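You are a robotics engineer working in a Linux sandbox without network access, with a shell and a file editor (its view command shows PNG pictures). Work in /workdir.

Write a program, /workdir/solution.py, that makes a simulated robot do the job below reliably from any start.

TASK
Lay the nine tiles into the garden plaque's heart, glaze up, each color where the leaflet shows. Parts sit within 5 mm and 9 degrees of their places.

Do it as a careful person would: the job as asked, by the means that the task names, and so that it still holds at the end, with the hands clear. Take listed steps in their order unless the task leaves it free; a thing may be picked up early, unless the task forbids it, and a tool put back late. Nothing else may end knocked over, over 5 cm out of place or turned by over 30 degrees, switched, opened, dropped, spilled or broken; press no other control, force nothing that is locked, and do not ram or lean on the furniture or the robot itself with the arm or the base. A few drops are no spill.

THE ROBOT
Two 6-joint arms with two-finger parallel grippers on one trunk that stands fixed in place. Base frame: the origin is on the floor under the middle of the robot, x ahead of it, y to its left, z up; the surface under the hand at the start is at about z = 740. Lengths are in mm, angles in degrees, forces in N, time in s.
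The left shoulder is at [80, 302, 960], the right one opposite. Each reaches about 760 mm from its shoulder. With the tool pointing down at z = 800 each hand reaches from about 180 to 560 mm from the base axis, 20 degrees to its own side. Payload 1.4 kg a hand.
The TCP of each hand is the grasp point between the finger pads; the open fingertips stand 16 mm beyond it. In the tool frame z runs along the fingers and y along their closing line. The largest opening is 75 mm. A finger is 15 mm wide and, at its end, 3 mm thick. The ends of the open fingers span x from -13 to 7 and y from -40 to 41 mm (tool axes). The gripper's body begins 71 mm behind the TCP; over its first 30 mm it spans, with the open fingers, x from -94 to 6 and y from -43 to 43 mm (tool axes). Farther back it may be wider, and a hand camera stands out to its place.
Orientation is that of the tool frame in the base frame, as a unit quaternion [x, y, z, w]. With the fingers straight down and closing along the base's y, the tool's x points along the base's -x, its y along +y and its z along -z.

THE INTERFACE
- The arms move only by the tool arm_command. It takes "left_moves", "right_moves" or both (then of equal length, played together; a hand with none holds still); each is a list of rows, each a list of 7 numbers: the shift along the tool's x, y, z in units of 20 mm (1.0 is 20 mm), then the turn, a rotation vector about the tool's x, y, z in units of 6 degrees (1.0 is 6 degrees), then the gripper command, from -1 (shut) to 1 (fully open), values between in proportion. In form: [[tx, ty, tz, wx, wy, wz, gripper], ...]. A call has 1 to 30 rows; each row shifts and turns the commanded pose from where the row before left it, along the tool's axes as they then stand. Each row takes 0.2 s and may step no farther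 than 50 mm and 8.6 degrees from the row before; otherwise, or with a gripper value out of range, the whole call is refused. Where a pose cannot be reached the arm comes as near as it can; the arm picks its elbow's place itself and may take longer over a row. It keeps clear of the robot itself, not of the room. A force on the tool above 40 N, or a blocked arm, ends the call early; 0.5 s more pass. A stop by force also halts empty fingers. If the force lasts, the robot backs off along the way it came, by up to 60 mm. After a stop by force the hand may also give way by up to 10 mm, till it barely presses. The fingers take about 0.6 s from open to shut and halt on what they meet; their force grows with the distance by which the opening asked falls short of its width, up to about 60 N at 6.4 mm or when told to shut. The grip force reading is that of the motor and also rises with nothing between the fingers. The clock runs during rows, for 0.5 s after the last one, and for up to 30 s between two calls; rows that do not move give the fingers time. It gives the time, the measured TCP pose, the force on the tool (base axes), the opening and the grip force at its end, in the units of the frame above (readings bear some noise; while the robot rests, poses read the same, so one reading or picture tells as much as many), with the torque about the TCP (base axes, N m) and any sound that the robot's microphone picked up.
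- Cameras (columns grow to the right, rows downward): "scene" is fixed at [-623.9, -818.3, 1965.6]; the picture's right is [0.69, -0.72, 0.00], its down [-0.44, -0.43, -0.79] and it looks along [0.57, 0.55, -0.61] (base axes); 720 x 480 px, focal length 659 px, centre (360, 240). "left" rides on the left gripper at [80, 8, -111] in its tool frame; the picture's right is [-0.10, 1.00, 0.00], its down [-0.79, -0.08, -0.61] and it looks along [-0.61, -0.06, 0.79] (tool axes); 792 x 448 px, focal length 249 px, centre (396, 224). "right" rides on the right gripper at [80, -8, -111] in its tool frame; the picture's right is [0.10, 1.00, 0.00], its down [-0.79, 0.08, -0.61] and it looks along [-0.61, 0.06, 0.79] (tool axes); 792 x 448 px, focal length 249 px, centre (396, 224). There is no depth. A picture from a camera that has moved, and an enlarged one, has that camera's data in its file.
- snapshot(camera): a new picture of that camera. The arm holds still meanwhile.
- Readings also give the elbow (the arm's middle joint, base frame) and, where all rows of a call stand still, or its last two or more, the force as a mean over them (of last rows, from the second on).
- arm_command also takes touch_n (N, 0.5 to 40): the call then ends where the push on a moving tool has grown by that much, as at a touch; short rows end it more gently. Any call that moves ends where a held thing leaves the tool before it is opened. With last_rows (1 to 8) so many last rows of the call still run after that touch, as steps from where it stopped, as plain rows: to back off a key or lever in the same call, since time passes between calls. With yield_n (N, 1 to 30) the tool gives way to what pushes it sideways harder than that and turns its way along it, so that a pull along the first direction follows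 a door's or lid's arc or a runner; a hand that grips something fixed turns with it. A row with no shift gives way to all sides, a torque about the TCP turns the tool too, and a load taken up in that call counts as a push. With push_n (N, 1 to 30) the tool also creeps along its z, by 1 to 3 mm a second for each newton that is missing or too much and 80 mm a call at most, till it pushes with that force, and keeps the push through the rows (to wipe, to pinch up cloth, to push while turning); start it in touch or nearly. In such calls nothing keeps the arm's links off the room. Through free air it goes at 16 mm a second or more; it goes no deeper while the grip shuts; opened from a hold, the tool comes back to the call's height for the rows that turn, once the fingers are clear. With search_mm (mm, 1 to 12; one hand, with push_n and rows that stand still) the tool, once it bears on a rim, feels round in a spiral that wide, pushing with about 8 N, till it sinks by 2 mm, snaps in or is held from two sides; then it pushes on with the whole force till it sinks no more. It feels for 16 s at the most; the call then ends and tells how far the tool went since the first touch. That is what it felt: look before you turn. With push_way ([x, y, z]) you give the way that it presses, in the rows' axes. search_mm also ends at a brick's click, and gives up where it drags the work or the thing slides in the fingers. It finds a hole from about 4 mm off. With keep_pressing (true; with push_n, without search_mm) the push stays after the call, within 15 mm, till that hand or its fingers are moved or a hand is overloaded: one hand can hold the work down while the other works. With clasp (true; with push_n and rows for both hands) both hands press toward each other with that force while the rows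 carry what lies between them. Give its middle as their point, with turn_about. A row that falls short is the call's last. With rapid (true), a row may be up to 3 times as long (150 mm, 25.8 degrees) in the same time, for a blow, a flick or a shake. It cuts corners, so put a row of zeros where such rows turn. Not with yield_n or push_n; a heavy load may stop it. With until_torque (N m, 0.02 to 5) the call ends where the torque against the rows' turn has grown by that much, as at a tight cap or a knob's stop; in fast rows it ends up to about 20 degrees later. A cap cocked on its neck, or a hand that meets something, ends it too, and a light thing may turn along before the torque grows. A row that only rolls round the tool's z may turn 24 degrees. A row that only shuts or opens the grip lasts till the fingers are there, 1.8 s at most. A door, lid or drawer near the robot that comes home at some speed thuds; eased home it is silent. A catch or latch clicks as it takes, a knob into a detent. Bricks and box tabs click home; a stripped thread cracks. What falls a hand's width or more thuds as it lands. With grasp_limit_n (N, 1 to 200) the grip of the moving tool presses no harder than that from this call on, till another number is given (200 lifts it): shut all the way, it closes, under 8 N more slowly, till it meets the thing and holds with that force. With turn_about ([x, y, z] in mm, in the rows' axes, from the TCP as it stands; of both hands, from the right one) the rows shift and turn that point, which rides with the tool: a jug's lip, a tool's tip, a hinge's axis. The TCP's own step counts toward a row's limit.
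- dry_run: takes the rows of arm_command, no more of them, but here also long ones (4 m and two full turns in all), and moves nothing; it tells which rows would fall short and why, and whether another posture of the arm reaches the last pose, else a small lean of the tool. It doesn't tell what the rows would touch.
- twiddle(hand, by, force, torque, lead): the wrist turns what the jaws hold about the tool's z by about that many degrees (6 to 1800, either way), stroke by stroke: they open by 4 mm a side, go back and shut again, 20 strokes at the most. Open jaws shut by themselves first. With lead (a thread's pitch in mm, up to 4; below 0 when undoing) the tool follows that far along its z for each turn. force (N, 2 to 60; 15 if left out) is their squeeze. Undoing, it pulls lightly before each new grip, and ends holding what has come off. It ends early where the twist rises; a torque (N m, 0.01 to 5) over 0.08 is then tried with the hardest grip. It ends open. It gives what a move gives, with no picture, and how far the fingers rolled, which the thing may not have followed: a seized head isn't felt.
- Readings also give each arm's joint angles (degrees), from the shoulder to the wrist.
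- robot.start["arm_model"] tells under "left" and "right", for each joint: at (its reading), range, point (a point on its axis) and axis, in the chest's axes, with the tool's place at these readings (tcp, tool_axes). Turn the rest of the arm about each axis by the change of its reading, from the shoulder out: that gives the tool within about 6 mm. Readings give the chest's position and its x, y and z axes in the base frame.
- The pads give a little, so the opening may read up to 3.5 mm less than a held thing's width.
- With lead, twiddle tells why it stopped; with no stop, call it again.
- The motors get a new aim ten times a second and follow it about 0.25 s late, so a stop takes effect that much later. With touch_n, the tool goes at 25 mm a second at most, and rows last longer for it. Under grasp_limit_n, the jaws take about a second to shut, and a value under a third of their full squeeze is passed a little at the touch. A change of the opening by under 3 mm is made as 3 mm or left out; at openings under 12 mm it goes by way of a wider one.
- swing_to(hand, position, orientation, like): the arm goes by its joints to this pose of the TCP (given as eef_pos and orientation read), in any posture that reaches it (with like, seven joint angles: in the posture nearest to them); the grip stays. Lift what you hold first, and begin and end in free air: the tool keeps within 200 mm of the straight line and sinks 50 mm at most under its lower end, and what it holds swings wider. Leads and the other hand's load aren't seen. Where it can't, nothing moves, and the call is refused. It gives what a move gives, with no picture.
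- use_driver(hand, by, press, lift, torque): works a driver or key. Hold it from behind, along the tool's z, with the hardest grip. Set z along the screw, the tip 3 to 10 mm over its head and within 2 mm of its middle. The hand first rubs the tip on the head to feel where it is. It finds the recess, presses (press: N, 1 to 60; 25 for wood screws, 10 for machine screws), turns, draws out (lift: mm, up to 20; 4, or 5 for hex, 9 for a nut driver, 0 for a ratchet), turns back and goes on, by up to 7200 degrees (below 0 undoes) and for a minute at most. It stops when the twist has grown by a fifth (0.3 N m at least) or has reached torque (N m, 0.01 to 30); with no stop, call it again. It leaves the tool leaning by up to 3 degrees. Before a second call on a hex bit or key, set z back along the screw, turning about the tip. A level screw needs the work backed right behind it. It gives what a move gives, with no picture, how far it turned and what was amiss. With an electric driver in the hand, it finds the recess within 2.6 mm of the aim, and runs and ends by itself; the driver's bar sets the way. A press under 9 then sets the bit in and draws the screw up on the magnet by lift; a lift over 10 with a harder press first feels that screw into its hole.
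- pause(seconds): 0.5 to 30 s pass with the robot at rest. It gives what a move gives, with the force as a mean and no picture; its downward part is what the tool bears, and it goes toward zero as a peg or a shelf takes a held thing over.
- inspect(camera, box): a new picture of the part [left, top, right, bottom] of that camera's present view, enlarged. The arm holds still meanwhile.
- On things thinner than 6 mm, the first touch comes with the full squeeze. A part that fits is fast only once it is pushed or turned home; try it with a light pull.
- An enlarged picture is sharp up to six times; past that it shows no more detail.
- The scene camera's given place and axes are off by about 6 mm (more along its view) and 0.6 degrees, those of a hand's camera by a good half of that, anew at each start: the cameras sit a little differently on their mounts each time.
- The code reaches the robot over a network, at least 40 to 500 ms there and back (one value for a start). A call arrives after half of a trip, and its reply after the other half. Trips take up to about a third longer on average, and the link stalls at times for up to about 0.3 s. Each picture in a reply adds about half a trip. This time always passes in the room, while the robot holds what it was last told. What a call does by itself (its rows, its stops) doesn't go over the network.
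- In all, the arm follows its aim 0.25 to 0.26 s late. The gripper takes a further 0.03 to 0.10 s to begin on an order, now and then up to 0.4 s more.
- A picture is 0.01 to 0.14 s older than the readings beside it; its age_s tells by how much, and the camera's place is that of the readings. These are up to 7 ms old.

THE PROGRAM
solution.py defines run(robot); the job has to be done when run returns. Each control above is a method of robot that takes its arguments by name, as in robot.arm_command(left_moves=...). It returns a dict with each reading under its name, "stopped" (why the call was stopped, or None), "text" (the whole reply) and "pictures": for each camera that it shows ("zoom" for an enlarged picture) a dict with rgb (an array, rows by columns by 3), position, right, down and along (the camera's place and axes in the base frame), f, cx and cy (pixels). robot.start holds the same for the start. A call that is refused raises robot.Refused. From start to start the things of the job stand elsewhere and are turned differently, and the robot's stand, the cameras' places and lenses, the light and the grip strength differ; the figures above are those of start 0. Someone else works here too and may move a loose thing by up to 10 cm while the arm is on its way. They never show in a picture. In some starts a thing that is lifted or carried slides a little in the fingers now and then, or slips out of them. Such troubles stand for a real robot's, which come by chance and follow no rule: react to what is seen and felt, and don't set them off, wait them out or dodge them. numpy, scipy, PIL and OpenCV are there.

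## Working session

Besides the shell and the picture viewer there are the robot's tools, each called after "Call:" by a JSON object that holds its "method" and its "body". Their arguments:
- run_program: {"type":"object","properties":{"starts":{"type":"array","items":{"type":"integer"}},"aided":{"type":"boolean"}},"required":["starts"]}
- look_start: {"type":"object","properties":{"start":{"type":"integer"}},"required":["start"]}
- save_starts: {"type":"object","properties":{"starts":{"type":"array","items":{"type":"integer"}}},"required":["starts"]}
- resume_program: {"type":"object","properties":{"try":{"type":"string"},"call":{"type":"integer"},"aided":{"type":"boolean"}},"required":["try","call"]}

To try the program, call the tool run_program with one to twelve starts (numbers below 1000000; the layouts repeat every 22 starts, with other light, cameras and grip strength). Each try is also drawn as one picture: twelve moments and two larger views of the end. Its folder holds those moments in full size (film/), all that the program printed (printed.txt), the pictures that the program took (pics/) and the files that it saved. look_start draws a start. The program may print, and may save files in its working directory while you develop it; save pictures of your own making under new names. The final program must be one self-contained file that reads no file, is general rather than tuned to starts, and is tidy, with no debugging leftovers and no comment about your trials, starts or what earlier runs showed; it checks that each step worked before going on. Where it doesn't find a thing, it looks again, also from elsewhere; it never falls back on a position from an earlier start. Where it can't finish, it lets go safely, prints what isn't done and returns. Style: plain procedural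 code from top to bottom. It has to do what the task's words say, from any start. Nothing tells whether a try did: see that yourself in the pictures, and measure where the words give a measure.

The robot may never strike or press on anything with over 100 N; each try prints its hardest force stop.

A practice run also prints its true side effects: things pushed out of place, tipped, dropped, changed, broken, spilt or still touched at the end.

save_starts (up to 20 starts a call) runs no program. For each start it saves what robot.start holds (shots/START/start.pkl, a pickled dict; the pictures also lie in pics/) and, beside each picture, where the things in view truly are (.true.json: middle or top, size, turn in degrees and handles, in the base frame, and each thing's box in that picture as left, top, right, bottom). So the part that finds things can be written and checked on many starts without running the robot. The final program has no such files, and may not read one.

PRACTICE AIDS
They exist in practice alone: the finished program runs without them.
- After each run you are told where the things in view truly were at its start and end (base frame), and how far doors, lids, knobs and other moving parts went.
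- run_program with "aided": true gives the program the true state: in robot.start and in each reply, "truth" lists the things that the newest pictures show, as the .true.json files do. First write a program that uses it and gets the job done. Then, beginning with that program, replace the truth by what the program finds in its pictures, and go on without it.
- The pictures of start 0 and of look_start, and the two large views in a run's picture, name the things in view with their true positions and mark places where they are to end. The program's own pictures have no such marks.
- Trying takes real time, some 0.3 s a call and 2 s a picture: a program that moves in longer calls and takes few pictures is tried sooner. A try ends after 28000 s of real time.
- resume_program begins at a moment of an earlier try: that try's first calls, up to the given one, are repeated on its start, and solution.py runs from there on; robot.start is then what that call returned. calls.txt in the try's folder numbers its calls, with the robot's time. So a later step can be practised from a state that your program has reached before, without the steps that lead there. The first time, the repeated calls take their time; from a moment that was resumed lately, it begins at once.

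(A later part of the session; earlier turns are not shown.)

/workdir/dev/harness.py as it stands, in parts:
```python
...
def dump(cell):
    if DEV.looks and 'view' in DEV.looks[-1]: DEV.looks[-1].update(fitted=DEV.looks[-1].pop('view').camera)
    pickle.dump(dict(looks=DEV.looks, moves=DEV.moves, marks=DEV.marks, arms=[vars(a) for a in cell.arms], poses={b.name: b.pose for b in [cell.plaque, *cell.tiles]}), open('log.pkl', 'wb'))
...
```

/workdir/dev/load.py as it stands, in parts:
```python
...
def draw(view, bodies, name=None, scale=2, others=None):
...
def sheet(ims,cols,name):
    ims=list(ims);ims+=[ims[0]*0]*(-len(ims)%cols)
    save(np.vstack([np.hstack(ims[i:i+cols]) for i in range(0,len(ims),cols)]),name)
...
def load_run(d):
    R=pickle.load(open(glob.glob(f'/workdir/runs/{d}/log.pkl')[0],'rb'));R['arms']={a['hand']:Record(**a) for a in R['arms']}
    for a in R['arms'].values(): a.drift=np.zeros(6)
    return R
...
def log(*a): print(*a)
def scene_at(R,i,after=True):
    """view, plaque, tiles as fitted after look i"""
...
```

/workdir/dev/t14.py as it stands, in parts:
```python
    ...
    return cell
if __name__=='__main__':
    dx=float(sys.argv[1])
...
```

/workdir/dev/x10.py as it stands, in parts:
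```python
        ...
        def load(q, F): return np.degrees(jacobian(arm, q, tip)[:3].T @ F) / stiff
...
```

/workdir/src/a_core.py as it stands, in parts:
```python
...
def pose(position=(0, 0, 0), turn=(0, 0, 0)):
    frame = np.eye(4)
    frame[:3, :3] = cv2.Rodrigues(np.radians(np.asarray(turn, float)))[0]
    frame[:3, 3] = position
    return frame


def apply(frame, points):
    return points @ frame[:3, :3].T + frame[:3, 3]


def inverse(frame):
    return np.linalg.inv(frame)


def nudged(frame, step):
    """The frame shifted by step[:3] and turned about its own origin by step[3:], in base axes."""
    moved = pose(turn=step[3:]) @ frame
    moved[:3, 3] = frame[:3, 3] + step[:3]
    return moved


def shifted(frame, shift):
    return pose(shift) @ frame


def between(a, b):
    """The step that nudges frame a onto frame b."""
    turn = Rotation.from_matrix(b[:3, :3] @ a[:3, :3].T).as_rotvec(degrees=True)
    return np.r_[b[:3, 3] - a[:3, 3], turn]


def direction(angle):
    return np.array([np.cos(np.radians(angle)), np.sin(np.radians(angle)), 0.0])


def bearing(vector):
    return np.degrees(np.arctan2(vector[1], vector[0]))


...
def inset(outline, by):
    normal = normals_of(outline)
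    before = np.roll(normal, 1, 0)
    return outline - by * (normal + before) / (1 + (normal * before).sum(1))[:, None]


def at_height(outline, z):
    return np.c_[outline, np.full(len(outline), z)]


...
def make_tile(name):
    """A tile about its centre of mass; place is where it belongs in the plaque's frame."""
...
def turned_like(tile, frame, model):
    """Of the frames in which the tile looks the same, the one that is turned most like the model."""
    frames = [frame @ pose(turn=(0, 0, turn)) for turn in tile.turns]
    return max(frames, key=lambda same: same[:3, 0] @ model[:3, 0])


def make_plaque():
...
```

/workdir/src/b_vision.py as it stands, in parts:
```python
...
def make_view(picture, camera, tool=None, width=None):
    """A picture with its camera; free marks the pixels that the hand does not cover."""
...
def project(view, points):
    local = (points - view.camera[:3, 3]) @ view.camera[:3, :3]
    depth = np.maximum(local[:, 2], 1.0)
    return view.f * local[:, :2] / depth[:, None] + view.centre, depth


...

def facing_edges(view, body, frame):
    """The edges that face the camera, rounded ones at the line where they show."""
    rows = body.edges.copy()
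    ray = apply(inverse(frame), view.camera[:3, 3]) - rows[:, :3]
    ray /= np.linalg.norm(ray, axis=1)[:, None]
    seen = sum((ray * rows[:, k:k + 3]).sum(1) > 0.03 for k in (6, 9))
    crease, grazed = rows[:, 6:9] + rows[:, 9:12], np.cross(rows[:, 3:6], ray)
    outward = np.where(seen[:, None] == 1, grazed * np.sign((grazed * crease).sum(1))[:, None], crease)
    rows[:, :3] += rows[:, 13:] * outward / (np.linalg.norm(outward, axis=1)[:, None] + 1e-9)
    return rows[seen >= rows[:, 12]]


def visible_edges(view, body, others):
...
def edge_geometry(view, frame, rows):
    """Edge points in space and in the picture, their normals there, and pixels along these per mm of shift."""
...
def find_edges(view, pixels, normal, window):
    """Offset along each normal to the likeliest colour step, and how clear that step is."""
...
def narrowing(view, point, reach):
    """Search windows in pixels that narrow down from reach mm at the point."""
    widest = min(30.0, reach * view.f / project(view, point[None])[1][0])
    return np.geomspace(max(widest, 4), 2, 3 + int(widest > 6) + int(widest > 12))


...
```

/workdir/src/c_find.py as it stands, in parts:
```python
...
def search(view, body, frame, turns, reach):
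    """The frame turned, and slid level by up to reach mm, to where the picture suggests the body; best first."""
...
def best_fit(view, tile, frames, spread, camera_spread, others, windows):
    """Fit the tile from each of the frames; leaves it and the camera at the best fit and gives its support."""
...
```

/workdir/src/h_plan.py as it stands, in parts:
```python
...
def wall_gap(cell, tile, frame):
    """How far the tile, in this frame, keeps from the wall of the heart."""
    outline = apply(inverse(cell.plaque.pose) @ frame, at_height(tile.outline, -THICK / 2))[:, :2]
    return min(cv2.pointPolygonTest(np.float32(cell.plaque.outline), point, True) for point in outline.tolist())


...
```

View /workdir/tmp/a.png

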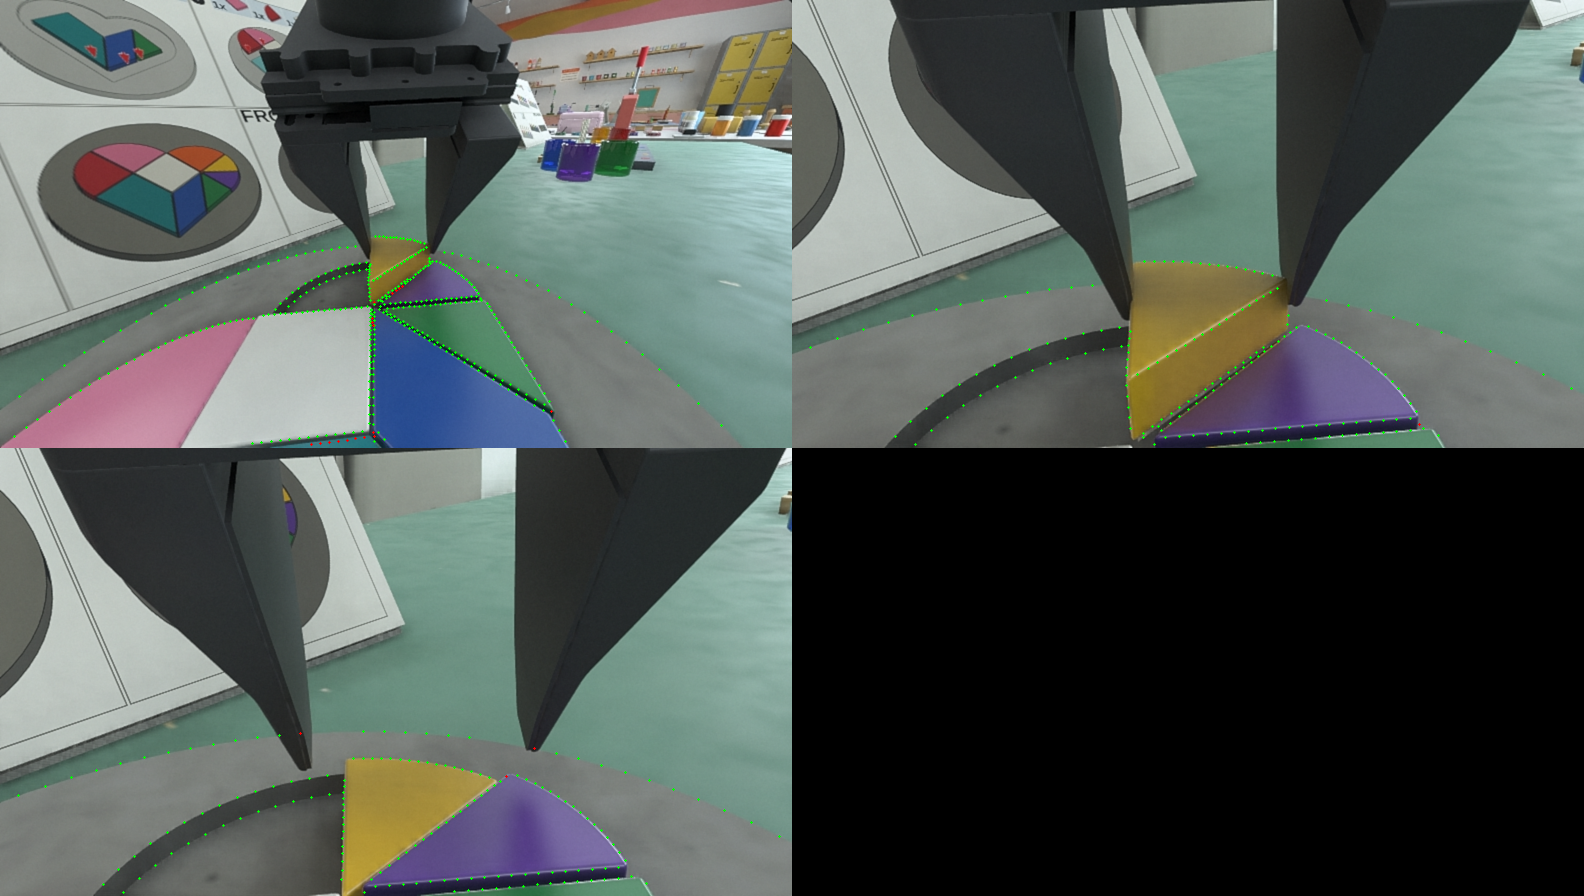

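```bash
cd /workdir/dev; cat > t24.py <<'E'
exec(open('load.py').read())
R=load_run('029_start0')
v,B=scene_at(R,167)
y=[b for b in B if b.name=='yellow'][0]
v.free[3:-3,3:-3]=1
P=B[0].pose@y.place
print(between(P,y.pose))
best=None
def poly(fr):
    o=inset(y.outline,0.3)
    top=project(v,apply(fr,at_height(o,7.2)))[0];bot=project(v,apply(fr,at_height(o,-5.85)))[0]
    return top,bot
ims=[]
for st in ([0.35,3.3,11.2,-0.3,0.6,-1.6],[-1.9,6.1,13.7,1.2,1.5,-0.3]):
    fr=nudged(P,np.array(st,float))
    im=cv2.resize(v.image.astype(np.uint8),None,fx=4,fy=4,interpolation=cv2.INTER_CUBIC)
    top,bot=poly(fr)
    for pts in (top,bot): cv2.polylines(im,[np.int32((pts+.5)*4*16)],True,(255,0,0),1,cv2.LINE_AA,4)
    for k in (0,1,-1): cv2.line(im,tuple(np.int32((top[k]+.5)*4)),tuple(np.int32((bot[k]+.5)*4)),(255,0,0),1)
    ims.append(im[::-1,::-1][300:1450,1180:2230])
sheet(ims,2,'a')
E
python3 t24.py
```

```text
[ 0.64  3.27 11.21 -0.34  0.65 -1.62]
```

View /workdir/tmp/a.png

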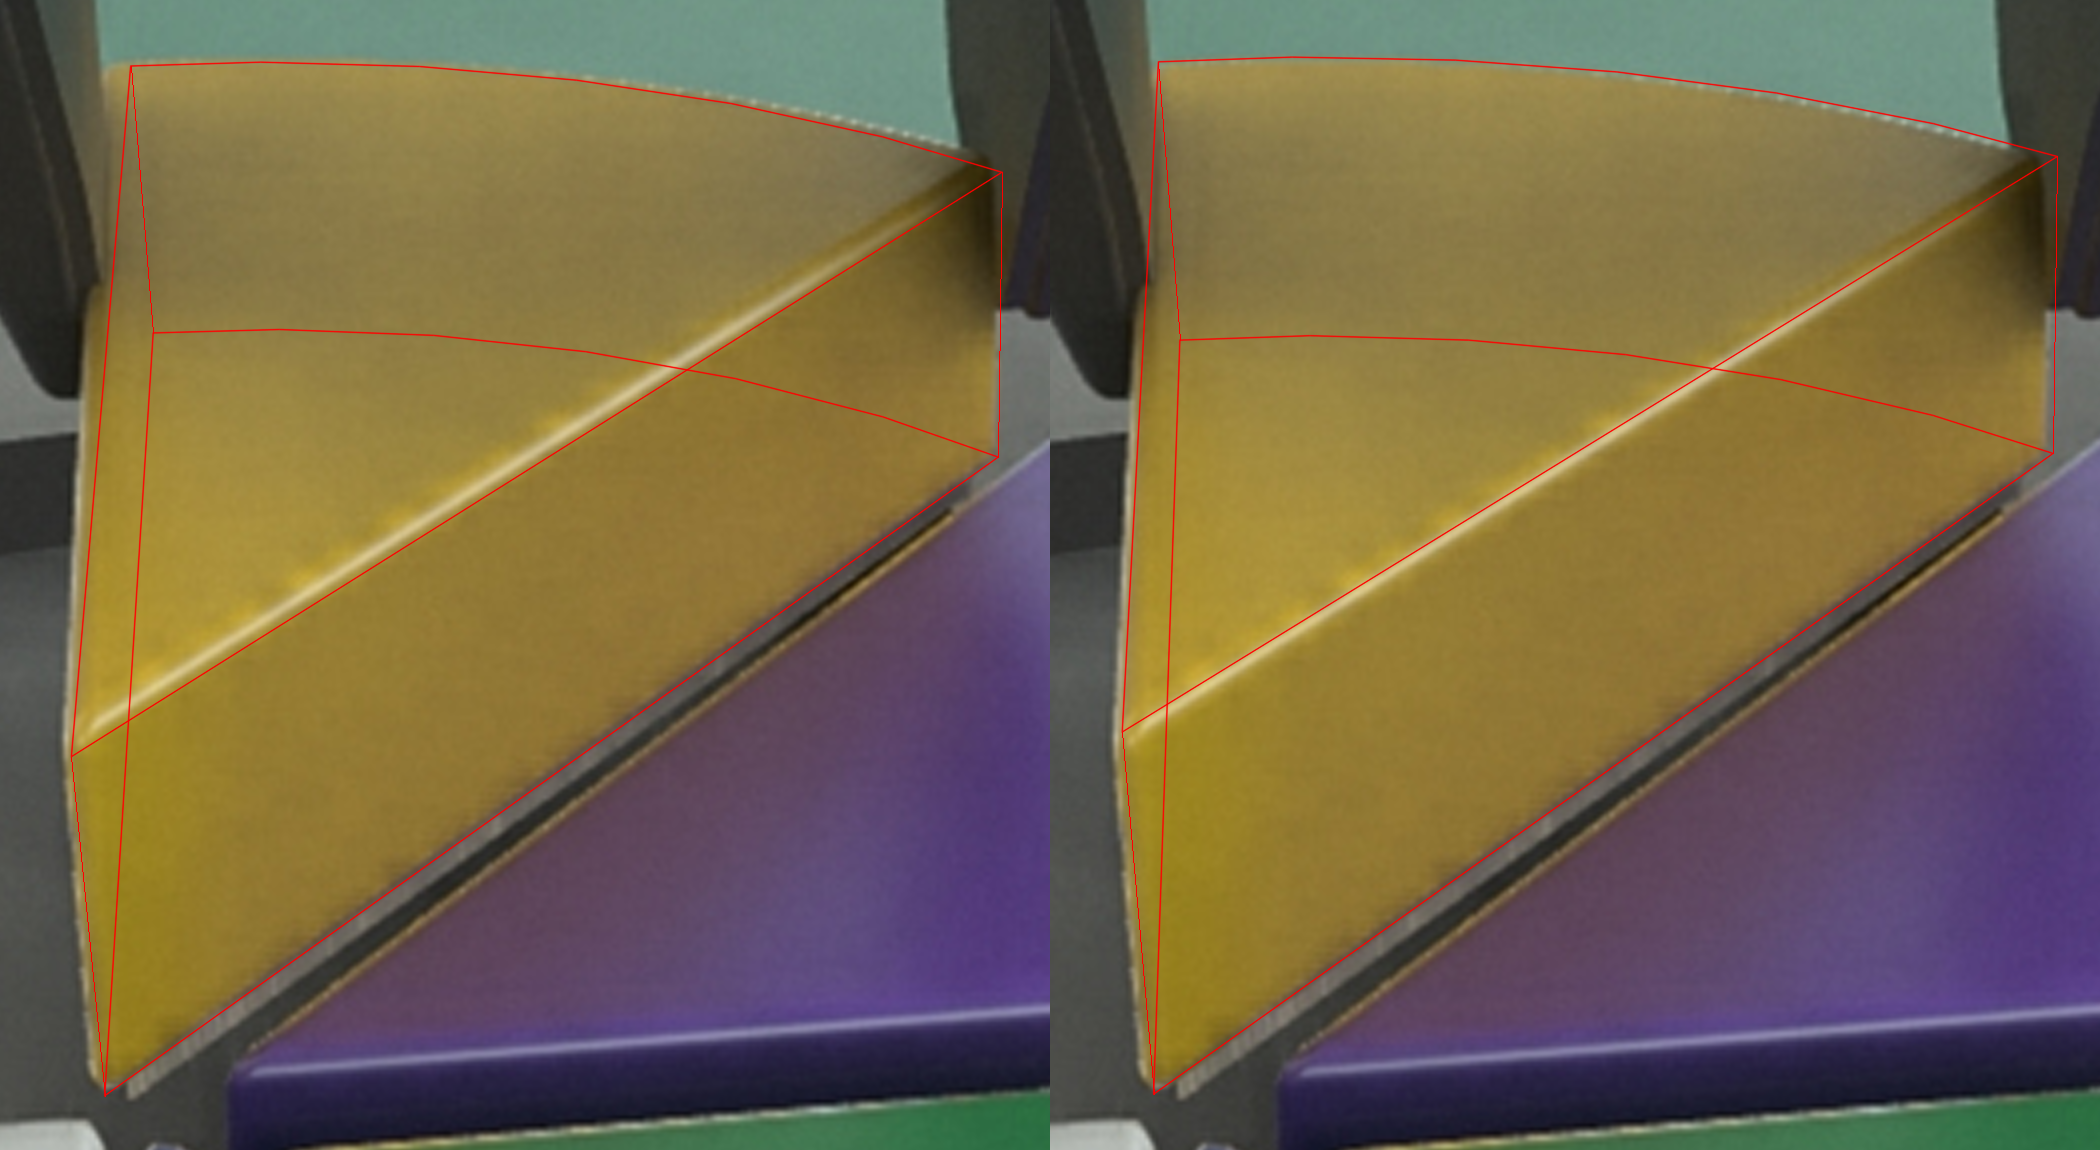

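```bash
cd /workdir/dev; nproc; cat > ds_held.py <<'E'
exec(open('load.py').read())
import re
out=[]
for d in sum([sorted(glob.glob('/workdir/runs/%s_start*'%a)) for a in sys.argv[1:]],[]):
    run=d.split('/')[-1];R=load_run(run);L=open(d+'/log.txt').read().split('\n')
    look=None;held=[];miss=False
    for l in L:
        if ' look ' in l: look=int(l.split()[2])
        if 'PLAN' in l: held=[];miss=False;plan=l
        if 'SETBACK' in l: held=[];miss=False
        if ' held ' in l: held.append(look)
        if ' miss ' in l: miss=True
        if ' locate ' in l and miss:
            miss=False;name=l.split()[2]
            if float(l.split()[3])<0.8: continue
            post=scene_at(R,look)[1];t=[b for b in post if b.name==name][0]
            if abs(t.pose[2,3]-759.5)>0.1: continue
            i=held[-1];E=R['looks']
            out.append(dict(run=run,name=name,post=t.pose,camera=E[i+1]['fitted'],i=i,first=E[held[0]]['hold'],final=E[i+1]['hold'],looks=[{k:E[j][k] for k in E[j] if k not in('truth',)} for j in held],lean=int(re.search(r'\), (\d+), ',plan).group(1))))
pickle.dump(out,open('/workdir/tmp/held.pkl','wb'));print(len(out))
E
python3 ds_held.py 025 028 029
cat > t25.py <<'E'
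exec(open('load.py').read())
from multiprocessing import Pool
cv2.setNumThreads(1)
D=pickle.load(open('/workdir/tmp/held.pkl','rb'))
def view_for(d,e,mask=True):
    tool=d['camera']@inverse(e['mount'])
    v=make_view(dict(rgb=cv2.imdecode(e['png'],1)[...,::-1],f=e['f'],cx=e['centre'][0]+.5,cy=e['centre'][1]+.5),d['camera'],tool,e['width'])
    if not mask: v.free[3:-3,3:-3]=1
    return v,tool
def err(d,t,frame):
    return between(turned_like(t,d['post'],frame),frame)
def report(tag,E):
    E=np.array(E);r=np.hypot(*E[:,:2].T)
    along=np.array([e[:2]@direction(bearing((d['post']-d['camera'])[:3,3]))[:2] for e,d in zip(E,D)])
    print('%-28s rms %.2f med %.2f p90 %.2f max %.1f n>2 %d | along mean %.2f | yaw rms %.2f'%(tag,(r**2).mean()**.5,np.median(r),np.quantile(r,.9),r.max(),(r>2).sum(),along.mean(),(E[:,5]**2).mean()**.5),
      ' '.join('%s %.1f'%(n[:2],(r[[d['name']==n for d in D]]**2).mean()**.5) for n in PATTERN),flush=True)
    return r
if __name__=='__main__':
    for key in ('first','final'):
        report(key,[err(d,make_tile(d['name']),d['camera']@inverse(d['looks'][-1]['mount'])@d[key]) for d in D])
E
python3 t25.py
```

```text
2
102
first                        rms 1.34 med 0.80 p90 2.18 max 3.3 n>2 16 | along mean 0.41 | yaw rms 0.62 gr 1.3 bl 1.1 te 1.0 wh 0.8 re 1.2 pi 1.6 pu 1.7 ye 1.7 or 1.4
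final                        rms 1.58 med 0.87 p90 2.80 max 4.1 n>2 22 | along mean 0.70 | yaw rms 0.76 gr 1.9 bl 0.6 te 0.6 wh 1.2 re 1.5 pi 1.7 pu 1.8 ye 2.1 or 2.0
```

```bash
cd /workdir/dev; cat > t26.py <<'E'
exec(open('t25.py').read().split("if __name__")[0])
_facing=facing_edges
def run_variant(a):
    k,(mask,crease,foot,blur,spread)=a
    d=D[k];t=make_tile(d['name']);e=d['looks'][-1];v,tool=view_for(d,e,mask)
    if blur: v.image=cv2.GaussianBlur(v.image,(0,0),blur)
    def fe(view,body,frame):
        rows=_facing(view,body,frame)
        ray=apply(inverse(frame),view.camera[:3,3])-rows[:,:3];ray/=np.linalg.norm(ray,axis=1)[:,None]
        seen=sum((ray*rows[:,k:k+3]).sum(1)>0.03 for k in (6,9))
        isfoot=rows[:,13]==0
        return rows[np.where(isfoot,foot,(seen==1)|crease)]
    globals()['facing_edges']=fe
    t.pose=known=tool@d['first'];pad=apply(tool,PAD)
    frames=[known,shifted(known,-UP),tool@d['final']]+search(v,t,known,SLIGHT_TURN,6)[:1]
    s=best_fit(v,t,frames,spread*FREE,FIXED,[],narrowing(v,pad,2))
    return err(d,t,t.pose)
if __name__=='__main__':
    with Pool(2) as p:
        for var in [(True,True,True,0,3),(False,True,True,0,3),(False,False,True,0,3),(False,True,False,0,3),(False,False,False,0,3),(False,True,True,1.2,3),(False,False,False,1.2,3),(False,False,True,1.2,3)]:
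            report(str(var),p.map(run_variant,[(k,var) for k in range(len(D))]))
E
time python3 t26.py
```

```text
(True, True, True, 0, 3)     rms 1.89 med 0.92 p90 3.19 max 8.4 n>2 21 | along mean 0.81 | yaw rms 0.76 gr 1.7 bl 0.5 te 0.5 wh 2.0 re 1.4 pi 2.3 pu 3.0 ye 2.0 or 2.1
(False, True, True, 0, 3)    rms 2.02 med 0.96 p90 3.12 max 10.4 n>2 21 | along mean 0.89 | yaw rms 0.70 gr 1.7 bl 0.6 te 0.4 wh 1.2 re 1.4 pi 3.0 pu 3.5 ye 2.1 or 2.1
(False, False, True, 0, 3)   rms 1.84 med 1.02 p90 2.70 max 10.4 n>2 18 | along mean 0.70 | yaw rms 0.74 gr 1.7 bl 0.5 te 0.5 wh 1.6 re 1.5 pi 2.3 pu 3.4 ye 1.8 or 1.6
(False, True, False, 0, 3)   rms 1.87 med 0.89 p90 2.91 max 8.5 n>2 18 | along mean 0.58 | yaw rms 0.73 gr 1.6 bl 0.8 te 0.4 wh 1.1 re 1.3 pi 2.7 pu 3.0 ye 2.1 or 2.1
(False, False, False, 0, 3)  rms 1.82 med 0.97 p90 2.73 max 9.7 n>2 19 | along mean 0.51 | yaw rms 0.75 gr 1.7 bl 0.7 te 0.5 wh 0.9 re 1.5 pi 2.3 pu 3.3 ye 2.1 or 1.7
(False, True, True, 1.2, 3)  rms 1.81 med 1.01 p90 2.79 max 9.8 n>2 19 | along mean 0.74 | yaw rms 0.74 gr 1.5 bl 0.5 te 0.7 wh 1.6 re 1.5 pi 2.0 pu 3.3 ye 1.9 or 1.8
(False, False, False, 1.2, 3) rms 1.83 med 0.93 p90 2.77 max 7.9 n>2 25 | along mean 0.47 | yaw rms 0.74 gr 1.7 bl 0.7 te 0.7 wh 0.8 re 1.4 pi 2.8 pu 2.8 ye 2.2 or 1.7
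(False, False, True, 1.2, 3) rms 1.90 med 0.95 p90 2.93 max 9.0 n>2 23 | along mean 0.78 | yaw rms 0.75 gr 1.7 bl 0.6 te 0.7 wh 1.3 re 1.4 pi 2.8 pu 3.1 ye 2.1 or 1.8
real	2m44.565s
user	4m50.929s
sys	0m23.909s
```

```bash
cd /workdir/dev; cat > t27.py <<'E'
exec(open('t25.py').read().split("if __name__")[0])
for k,d in enumerate(D):
    t=make_tile(d['name']);tool=d['camera']@inverse(d['looks'][-1]['mount'])
    az=bearing((d['post']-d['camera'])[:3,3]);M=np.array([direction(az)[:2],direction(az+90)[:2]])
    f,g=tool@d['first'],tool@d['final']
    a,b=err(d,t,f),err(d,t,g)
    if np.hypot(*b[:2])>1.5 or np.hypot(*a[:2])>1.8: print(k,d['run'],d['name'],d['lean'],'first',(M@a[:2]).round(1),'z %.1f'%a[2],'tilt',(M@a[3:5]).round(1),'yaw %.1f'%a[5],'| final',(M@b[:2]).round(1),'z %.1f'%b[2],'tilt',(M@b[3:5]).round(1),'yaw %.1f'%b[5], 'gap %.1f'%wall_gap(Record(plaque=Record(pose=d['looks'][-1]['poses']['plaque'],outline=make_plaque().outline)),t,g))
E
python3 t27.py
```

```text
4 025_start0 pink 32 first [1.1 1.5] z 11.1 tilt [-1.7  0.7] yaw 0.2 | final [0.8 1.6] z 10.7 tilt [-1.2  0.4] yaw 0.1 gap 2.2
5 025_start0 purple 27 first [0.5 0.3] z 11.4 tilt [0.  1.6] yaw 0.4 | final [ 3.3 -0. ] z 9.3 tilt [-0.9  0.4] yaw -0.2 gap 2.0
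6 025_start0 yellow 32 first [ 2.1 -0.2] z 9.8 tilt [-0.7  1.6] yaw -1.6 | final [ 1.8 -0.3] z 10.3 tilt [-0.7  1. ] yaw -1.6 gap 2.5
7 025_start0 orange 37 first [0.1 1.1] z 9.6 tilt [-1.8  0.8] yaw 0.4 | final [1.2 1.3] z 8.5 tilt [-1.6 -0.1] yaw -1.0 gap 2.3
12 025_start10 red 27 first [2.4 0.1] z 10.9 tilt [-0.6  1.1] yaw 0.6 | final [0.6 0.4] z 10.5 tilt [-1.4  0.6] yaw -0.1 gap 2.7
17 025_start12 green 21 first [ 0.3 -0.2] z 12.2 tilt [-0.3  1.3] yaw 0.8 | final [1.9 0.1] z 10.6 tilt [ 0.3 -0.6] yaw 0.3 gap 2.5
21 025_start12 red 21 first [ 0.4 -0.5] z 9.3 tilt [0.5 1.5] yaw -0.2 | final [ 1.9 -0.1] z 9.2 tilt [-0.2  0.9] yaw 0.0 gap 1.7
22 025_start12 pink 37 first [0.8 1.8] z 9.1 tilt [-1.3  1.1] yaw -0.1 | final [0.5 2.2] z 10.1 tilt [-1.1  2.5] yaw -0.2 gap 1.6
25 025_start12 orange 42 first [1. 1.] z 8.6 tilt [-1.3  1.2] yaw 0.8 | final [2.7 1.5] z 8.7 tilt [-1.7  1.1] yaw 0.2 gap 1.5
29 025_start19 white 21 first [ 1.2 -0. ] z 9.5 tilt [0.7 1.6] yaw -0.1 | final [ 1.6 -0. ] z 9.7 tilt [0.9 2.7] yaw 0.3 gap 2.9
32 025_start19 purple 15 first [-1.8  0.8] z 11.5 tilt [-1.4 -0.9] yaw 0.3 | final [1.3 0.3] z 9.9 tilt [-3.7 -1.4] yaw -1.9 gap 2.1
34 025_start3 green 15 first [-1.  -0.8] z 10.9 tilt [-0.1  1.5] yaw -0.0 | final [-1.1 -1. ] z 11.5 tilt [0.2 1.6] yaw 0.0 gap 2.6
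36 025_start3 teal 21 first [ 2.4 -0.2] z 12.2 tilt [0.1 0.8] yaw 0.3 | final [0.2 0. ] z 12.0 tilt [-0.2  0.1] yaw -0.2 gap 1.5
39 025_start3 pink 46 first [2.7 1.3] z 11.5 tilt [1.3 1.3] yaw 0.6 | final [2.9 1. ] z 10.6 tilt [1.4 1.8] yaw 1.3 gap 1.7
40 025_start3 purple 0 first [-0.1  2.1] z 15.3 tilt [-1.5  3.1] yaw 0.9 | final [0.7 2.1] z 12.0 tilt [-0.5 -0.1] yaw 0.9 gap 2.0
41 025_start3 orange 37 first [ 2.  -0.9] z 11.3 tilt [1.2 1.2] yaw -0.2 | final [ 0.5 -1.4] z 10.8 tilt [1.4 1.5] yaw -0.3 gap 1.6
42 025_start5 green 21 first [ 0.5 -0.4] z 8.3 tilt [0.9 1.8] yaw -0.3 | final [ 2.  -0.5] z 7.3 tilt [0.4 2. ] yaw -0.4 gap 1.6
43 025_start5 blue 27 first [ 0.4 -1.8] z 10.7 tilt [-0.3  1.2] yaw -0.5 | final [-0.5 -0. ] z 11.3 tilt [-0.   1.2] yaw -0.3 gap 1.9
45 025_start5 white 37 first [ 1.1 -1.6] z 9.6 tilt [-0.5 -1.3] yaw 0.9 | final [ 0.7 -0. ] z 9.2 tilt [-0.5  0.8] yaw 0.2 gap 2.7
47 025_start5 pink 32 first [0.5 0.6] z 10.1 tilt [-1.8  1. ] yaw 1.1 | final [1.4 0.9] z 9.3 tilt [-1.  0.] yaw 0.7 gap 1.6
48 025_start5 yellow 32 first [1.2 1.1] z 12.0 tilt [-1.5  1.9] yaw -1.8 | final [2.8 0.9] z 10.8 tilt [-1.9  0.5] yaw -3.5 gap 1.9
49 029_start0 green 21 first [ 1.4 -0.7] z 9.8 tilt [0.9 1.1] yaw -0.4 | final [ 1.8 -1.1] z 9.5 tilt [0.2 1.9] yaw -0.4 gap 1.7
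54 029_start0 pink 32 first [-0.9  0.9] z 9.6 tilt [-2.   0.9] yaw 1.3 | final [1.5 1.4] z 9.4 tilt [-2.7  1. ] yaw 0.5 gap 1.9
55 029_start0 purple 27 first [2.7 0.6] z 11.7 tilt [ 0.6 -6.1] yaw 0.6 | final [-1.   1.2] z 10.2 tilt [1.1 1. ] yaw -1.3 gap 1.2
56 029_start0 yellow 32 first [1.7 0.2] z 12.9 tilt [-0.6  1.9] yaw 0.0 | final [ 4.1 -0. ] z 11.3 tilt [-0.7  0.1] yaw -1.9 gap 2.9
58 029_start13 green 8 first [ 1.1 -0.8] z 10.7 tilt [-0.3  1.6] yaw -1.2 | final [ 2.  -1.1] z 10.2 tilt [-0.9 -0. ] yaw -2.1 gap 2.1
66 029_start13 orange 0 first [0.1 2. ] z 9.6 tilt [-1.5 -0.3] yaw -0.3 | final [0.2 2.3] z 10.0 tilt [-2.3 -0.1] yaw 0.1 gap 2.0
67 029_start17 green 42 first [-0.7 -3.1] z 9.2 tilt [0.8 1.4] yaw 0.3 | final [ 2.  -3.3] z 9.5 tilt [1.2 0.5] yaw -0.3 gap 1.5
70 029_start17 white 21 first [0.1 0. ] z 9.6 tilt [0.8 1.8] yaw -0.0 | final [ 3.6 -0.4] z 9.2 tilt [0.9 0.6] yaw 0.5 gap 1.9
73 029_start17 purple 15 first [-1.9 -2.7] z 10.8 tilt [1.4 1.1] yaw -0.2 | final [-0.8 -2.6] z 11.0 tilt [1.9 1. ] yaw 0.2 gap 1.4
74 029_start17 yellow 21 first [2.  0.9] z 8.9 tilt [-1.3  1. ] yaw 0.3 | final [1.8 1.2] z 9.6 tilt [-1.3  1.9] yaw 0.5 gap 2.7
75 029_start17 orange 32 first [ 1.7 -0.5] z 9.4 tilt [1.5 1.1] yaw 1.0 | final [ 2.8 -1.3] z 9.1 tilt [2.2 1. ] yaw 0.8 gap 1.2
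79 029_start3 red 42 first [1.6 1.7] z 14.0 tilt [0.8 0.4] yaw 0.3 | final [-3.4  1.5] z 17.0 tilt [1.3 0.5] yaw 1.1 gap 1.2
80 029_start3 pink 42 first [ 1.8 -0.8] z 9.5 tilt [2.3 1.2] yaw 0.4 | final [ 2.  -1.9] z 9.9 tilt [2.6 0.4] yaw 2.2 gap 1.8
83 029_start3 orange 37 first [0.8 0.1] z 6.1 tilt [1.7 1.4] yaw -0.1 | final [ 2.3 -0.8] z 6.3 tilt [2.7 1.3] yaw -0.0 gap 2.7
84 029_start5 green 21 first [ 0.1 -0.4] z 9.3 tilt [1.  1.4] yaw -1.0 | final [ 1.6 -0.3] z 8.8 tilt [2.  0.6] yaw -0.4 gap 1.5
89 029_start5 pink 32 first [2. 1.] z 11.7 tilt [-1.6  1.1] yaw 1.6 | final [0.9 0.7] z 11.9 tilt [-0.5  1.2] yaw 1.4 gap 2.8
91 029_start5 yellow 27 first [-2.2 -0.1] z 13.1 tilt [0.4 2.2] yaw -0.7 | final [ 1.7 -0.6] z 11.6 tilt [1.2 1.3] yaw 0.7 gap 3.1
99 029_start9 purple 42 first [1.  0.3] z 8.8 tilt [-0.6  1.4] yaw 0.0 | final [2.6 0.2] z 10.9 tilt [-1.2  0.9] yaw 0.1 gap 1.2
100 029_start9 yellow 0 first [-1.5  2.8] z 10.4 tilt [-1.5 -0.5] yaw 0.5 | final [-1.1  2.8] z 9.6 tilt [-1.2 -0.1] yaw 0.7 gap 1.6
```

```bash
cd /workdir/dev; cat > t28.py <<'E'
exec(open('t25.py').read().split("if __name__")[0])
ims=[]
for k in map(int,sys.argv[1:]):
    d=D[k];t=make_tile(d['name']);e=d['looks'][-1];v,tool=view_for(d,e,False)
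    g=tool@d['final'];ray=(v.camera-g)[:3,3];a=err(d,t,g)[:2]@ray[:2]/(ray[:2]@ray[:2])
    for fr in (g,shifted(g,-a*ray)):
        t.pose=fr
        if fr is not g:
            fit(v,[t],[np.array([1,1,1e-3,2,2,2])],FIXED,[],(6,4,3,2));print(k,between(g,t.pose),err(d,t,t.pose))
        im=draw(v,[t],scale=2)
        c=(project(v,t.pose[None,:3,3])[0][0]*2).astype(int)
        im=cv2.getRectSubPix(np.ascontiguousarray(im),(950,800),(float(c[0]),float(c[1])))
        ims.append(im[::-1,::-1])
sheet(ims,2,'a')
E
python3 t28.py 70 17
```

```text
70 [-2.49 -3.17  2.89 -0.92  0.85  0.13] [ 0.18 -0.69 12.13 -0.79  1.9   0.65]
17 [-2.2  -0.73  1.7  -0.84  1.45  0.42] [-0.31 -0.27 12.34 -0.45  0.89  0.75]
```

View /workdir/tmp/a.png

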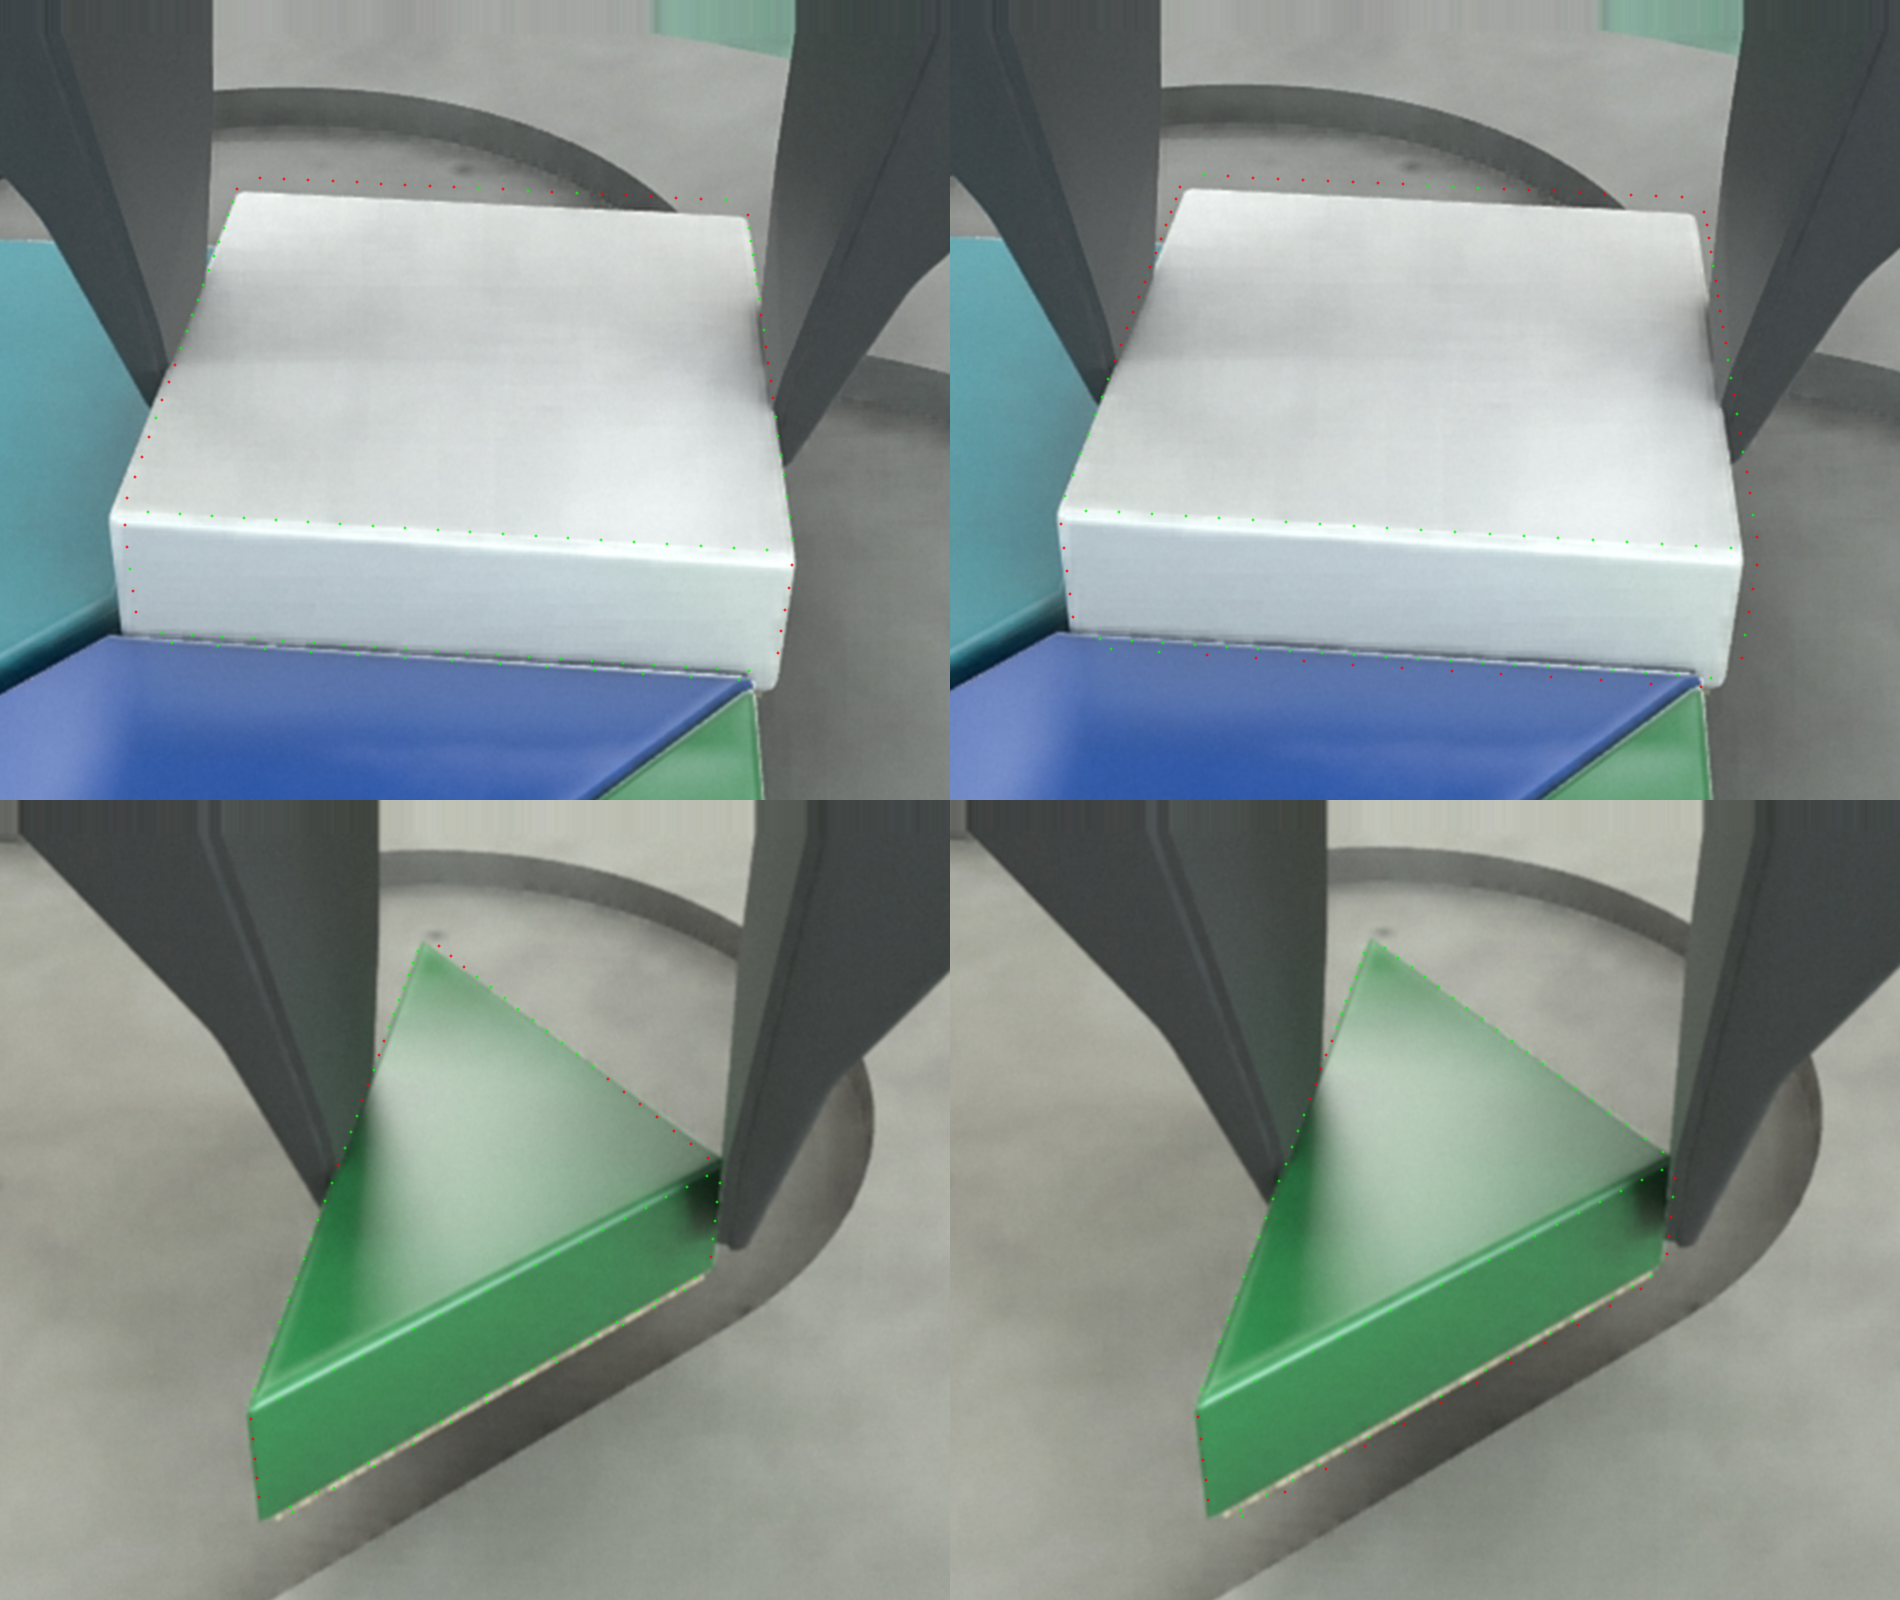

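```bash
cd /workdir/dev; cat > t29.py <<'E'
exec(open('t25.py').read().split("if __name__")[0])
def scene(d):
    e=d['looks'][-1];B=[make_plaque()]+[TILES[n] for n in PATTERN if n in e['laid']]
    B=[Record(**vars(b)) for b in B]
    for b in B: b.pose=e['poses'][b.name]
    return B
TILES={n:make_tile(n) for n in PATTERN}
def classes(v,t,rows):
    ray=apply(inverse(t.pose),v.camera[:3,3])-rows[:,:3];ray/=np.linalg.norm(ray,axis=1)[:,None]
    seen=sum((ray*rows[:,k:k+3]).sum(1)>0.03 for k in (6,9))
    vert=np.abs(rows[:,5])>.9
    sharp=(rows[:,6:9]*rows[:,9:12]).sum(1)<-0.4
    c=np.where(vert,np.where(seen==1,np.where(sharp,'v45','v90'),'vcrease'),np.where(rows[:,2]>0,np.where(seen==1,'top','crease'),np.where(rows[:,13]==0,'foot','bottom')))
    return c,ray
def one(k):
    d=D[k];t=make_tile(d['name']);e=d['looks'][-1];v,tool=view_for(d,e,False);B=scene(d)
    g=tool@d['first'];ray=(v.camera-g)[:3,3]
    frames=[]
    for g in (tool@d['first'],tool@d['final']):
        a=err(d,t,g)[:2]@ray[:2]/(ray[:2]@ray[:2]);frames.append(shifted(g,-a*ray))
    # keep the depth: rotate the problem so that the prior is tight along the ray
    s=best_fit(v,t,frames,np.array([1,1,0.02,4,4,4]),FIXED,B,(12,8,6,4,3,2))
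    rows=visible_edges(v,t,B);pts,px,n,sl=edge_geometry(v,t.pose,rows);o,w=find_edges(v,px,n,5)
    c,ray=classes(v,t,rows)
    ctr=project(v,t.pose[None,:3,3])[0][0]
    out=np.sign(((px-ctr)*n).sum(1))
    down=np.sign((project(v,pts-UP)[0]-px)[:,:]@np.eye(2)*n).sum(1)
    sg=np.where(c=='crease',np.sign(((project(v,pts-UP)[0]-px)*n).sum(1)),out)
    return [(k,ci,oi*si/np.linalg.norm(sli),wi,np.degrees(np.arcsin(r[2]))) for ci,oi,si,sli,wi,r in zip(c,o,sg,sl,w,ray)],s
if __name__=='__main__':
    with Pool(2) as p: res=p.map(one,range(len(D)))
    print(np.array([r[1] for r in res]).round(2))
    rows=[x for r,s in res for x in r if x[3]>0.5 and s>0.75]
    for c in ('top','crease','bottom','foot','v45','v90','vcrease'):
        x=np.array([r[2] for r in rows if r[1]==c]);print('%-8s'%c,len(x),np.quantile(x,(.1,.25,.5,.75,.9)),np.histogram(x,np.arange(-.9,.91,.1))[0])
E
time python3 t29.py
```

```text
[0.95 0.92 0.97 0.96 0.95 0.9  0.97 0.89 0.95 0.93 0.92 0.91 1.   0.89 0.98 0.86 0.98 0.92 0.94 0.94 0.93 0.94 0.92 0.94 0.89 0.92 0.95 0.9  0.95 0.91 1.   0.98 1.   0.93 0.97 0.93 0.93
 0.96 0.99 0.97 0.94 0.94 0.95 0.9  1.   0.98 0.95 0.91 0.92 0.99 0.93 0.93 0.97 0.94 0.94 0.89 0.97 0.93 0.97 0.93 0.94 0.93 1.   0.98 0.99 0.98 0.99 0.92 0.93 0.97 0.99 1.   0.92 0.98
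 0.84 0.94 0.99 0.94 0.98 0.96 0.97 0.94 0.97 0.98 0.98 0.94 0.98 1.   0.9  0.88 0.99 0.92 0.94 0.95 0.93 0.92 0.97 0.98 0.97 1.   0.95 0.97]
top      5260 [-0.29 -0.09 -0.01  0.03  0.17] [   8   10   32   72   99  267  308  457 1681 1493  383  211  130   55   21   15    6    5]
crease   2331 [-0.07 -0.01  0.01  0.03  0.14] [   1    5    3    2   11   26   41   93  775 1071  154   87   48    9    4    0    1    0]
bottom   1379 [-0.18 -0.08 -0.01  0.01  0.06] [  1   0   0   1   1  30  84 189 573 394  53  36   6   9   1   1   0   0]
foot     294 [-0.5  -0.19 -0.05 -0.    0.02] [  0   1   7  23  14  10  16  53 101  61   4   0   0   0   2   0   1   1]
v45      232 [-0.01  0.03  0.19  0.37  0.5 ] [ 0  0  0  0  0  0  0 11 20 53 36 30 36 23 13  6  0  4]
v90      533 [-0.31 -0.12 -0.    0.14  0.25] [  0   0   1  10  11  35  44  51 115 114  62  60  17   6   1   3   1   1]
vcrease  155 [-0.11 -0.01  0.1   0.34  0.42] [ 0  0  1  1  5  2  2  6 28 32 12 20 24 15  5  2  0  0]
real	0m10.029s
user	0m18.034s
sys	0m0.258s
```

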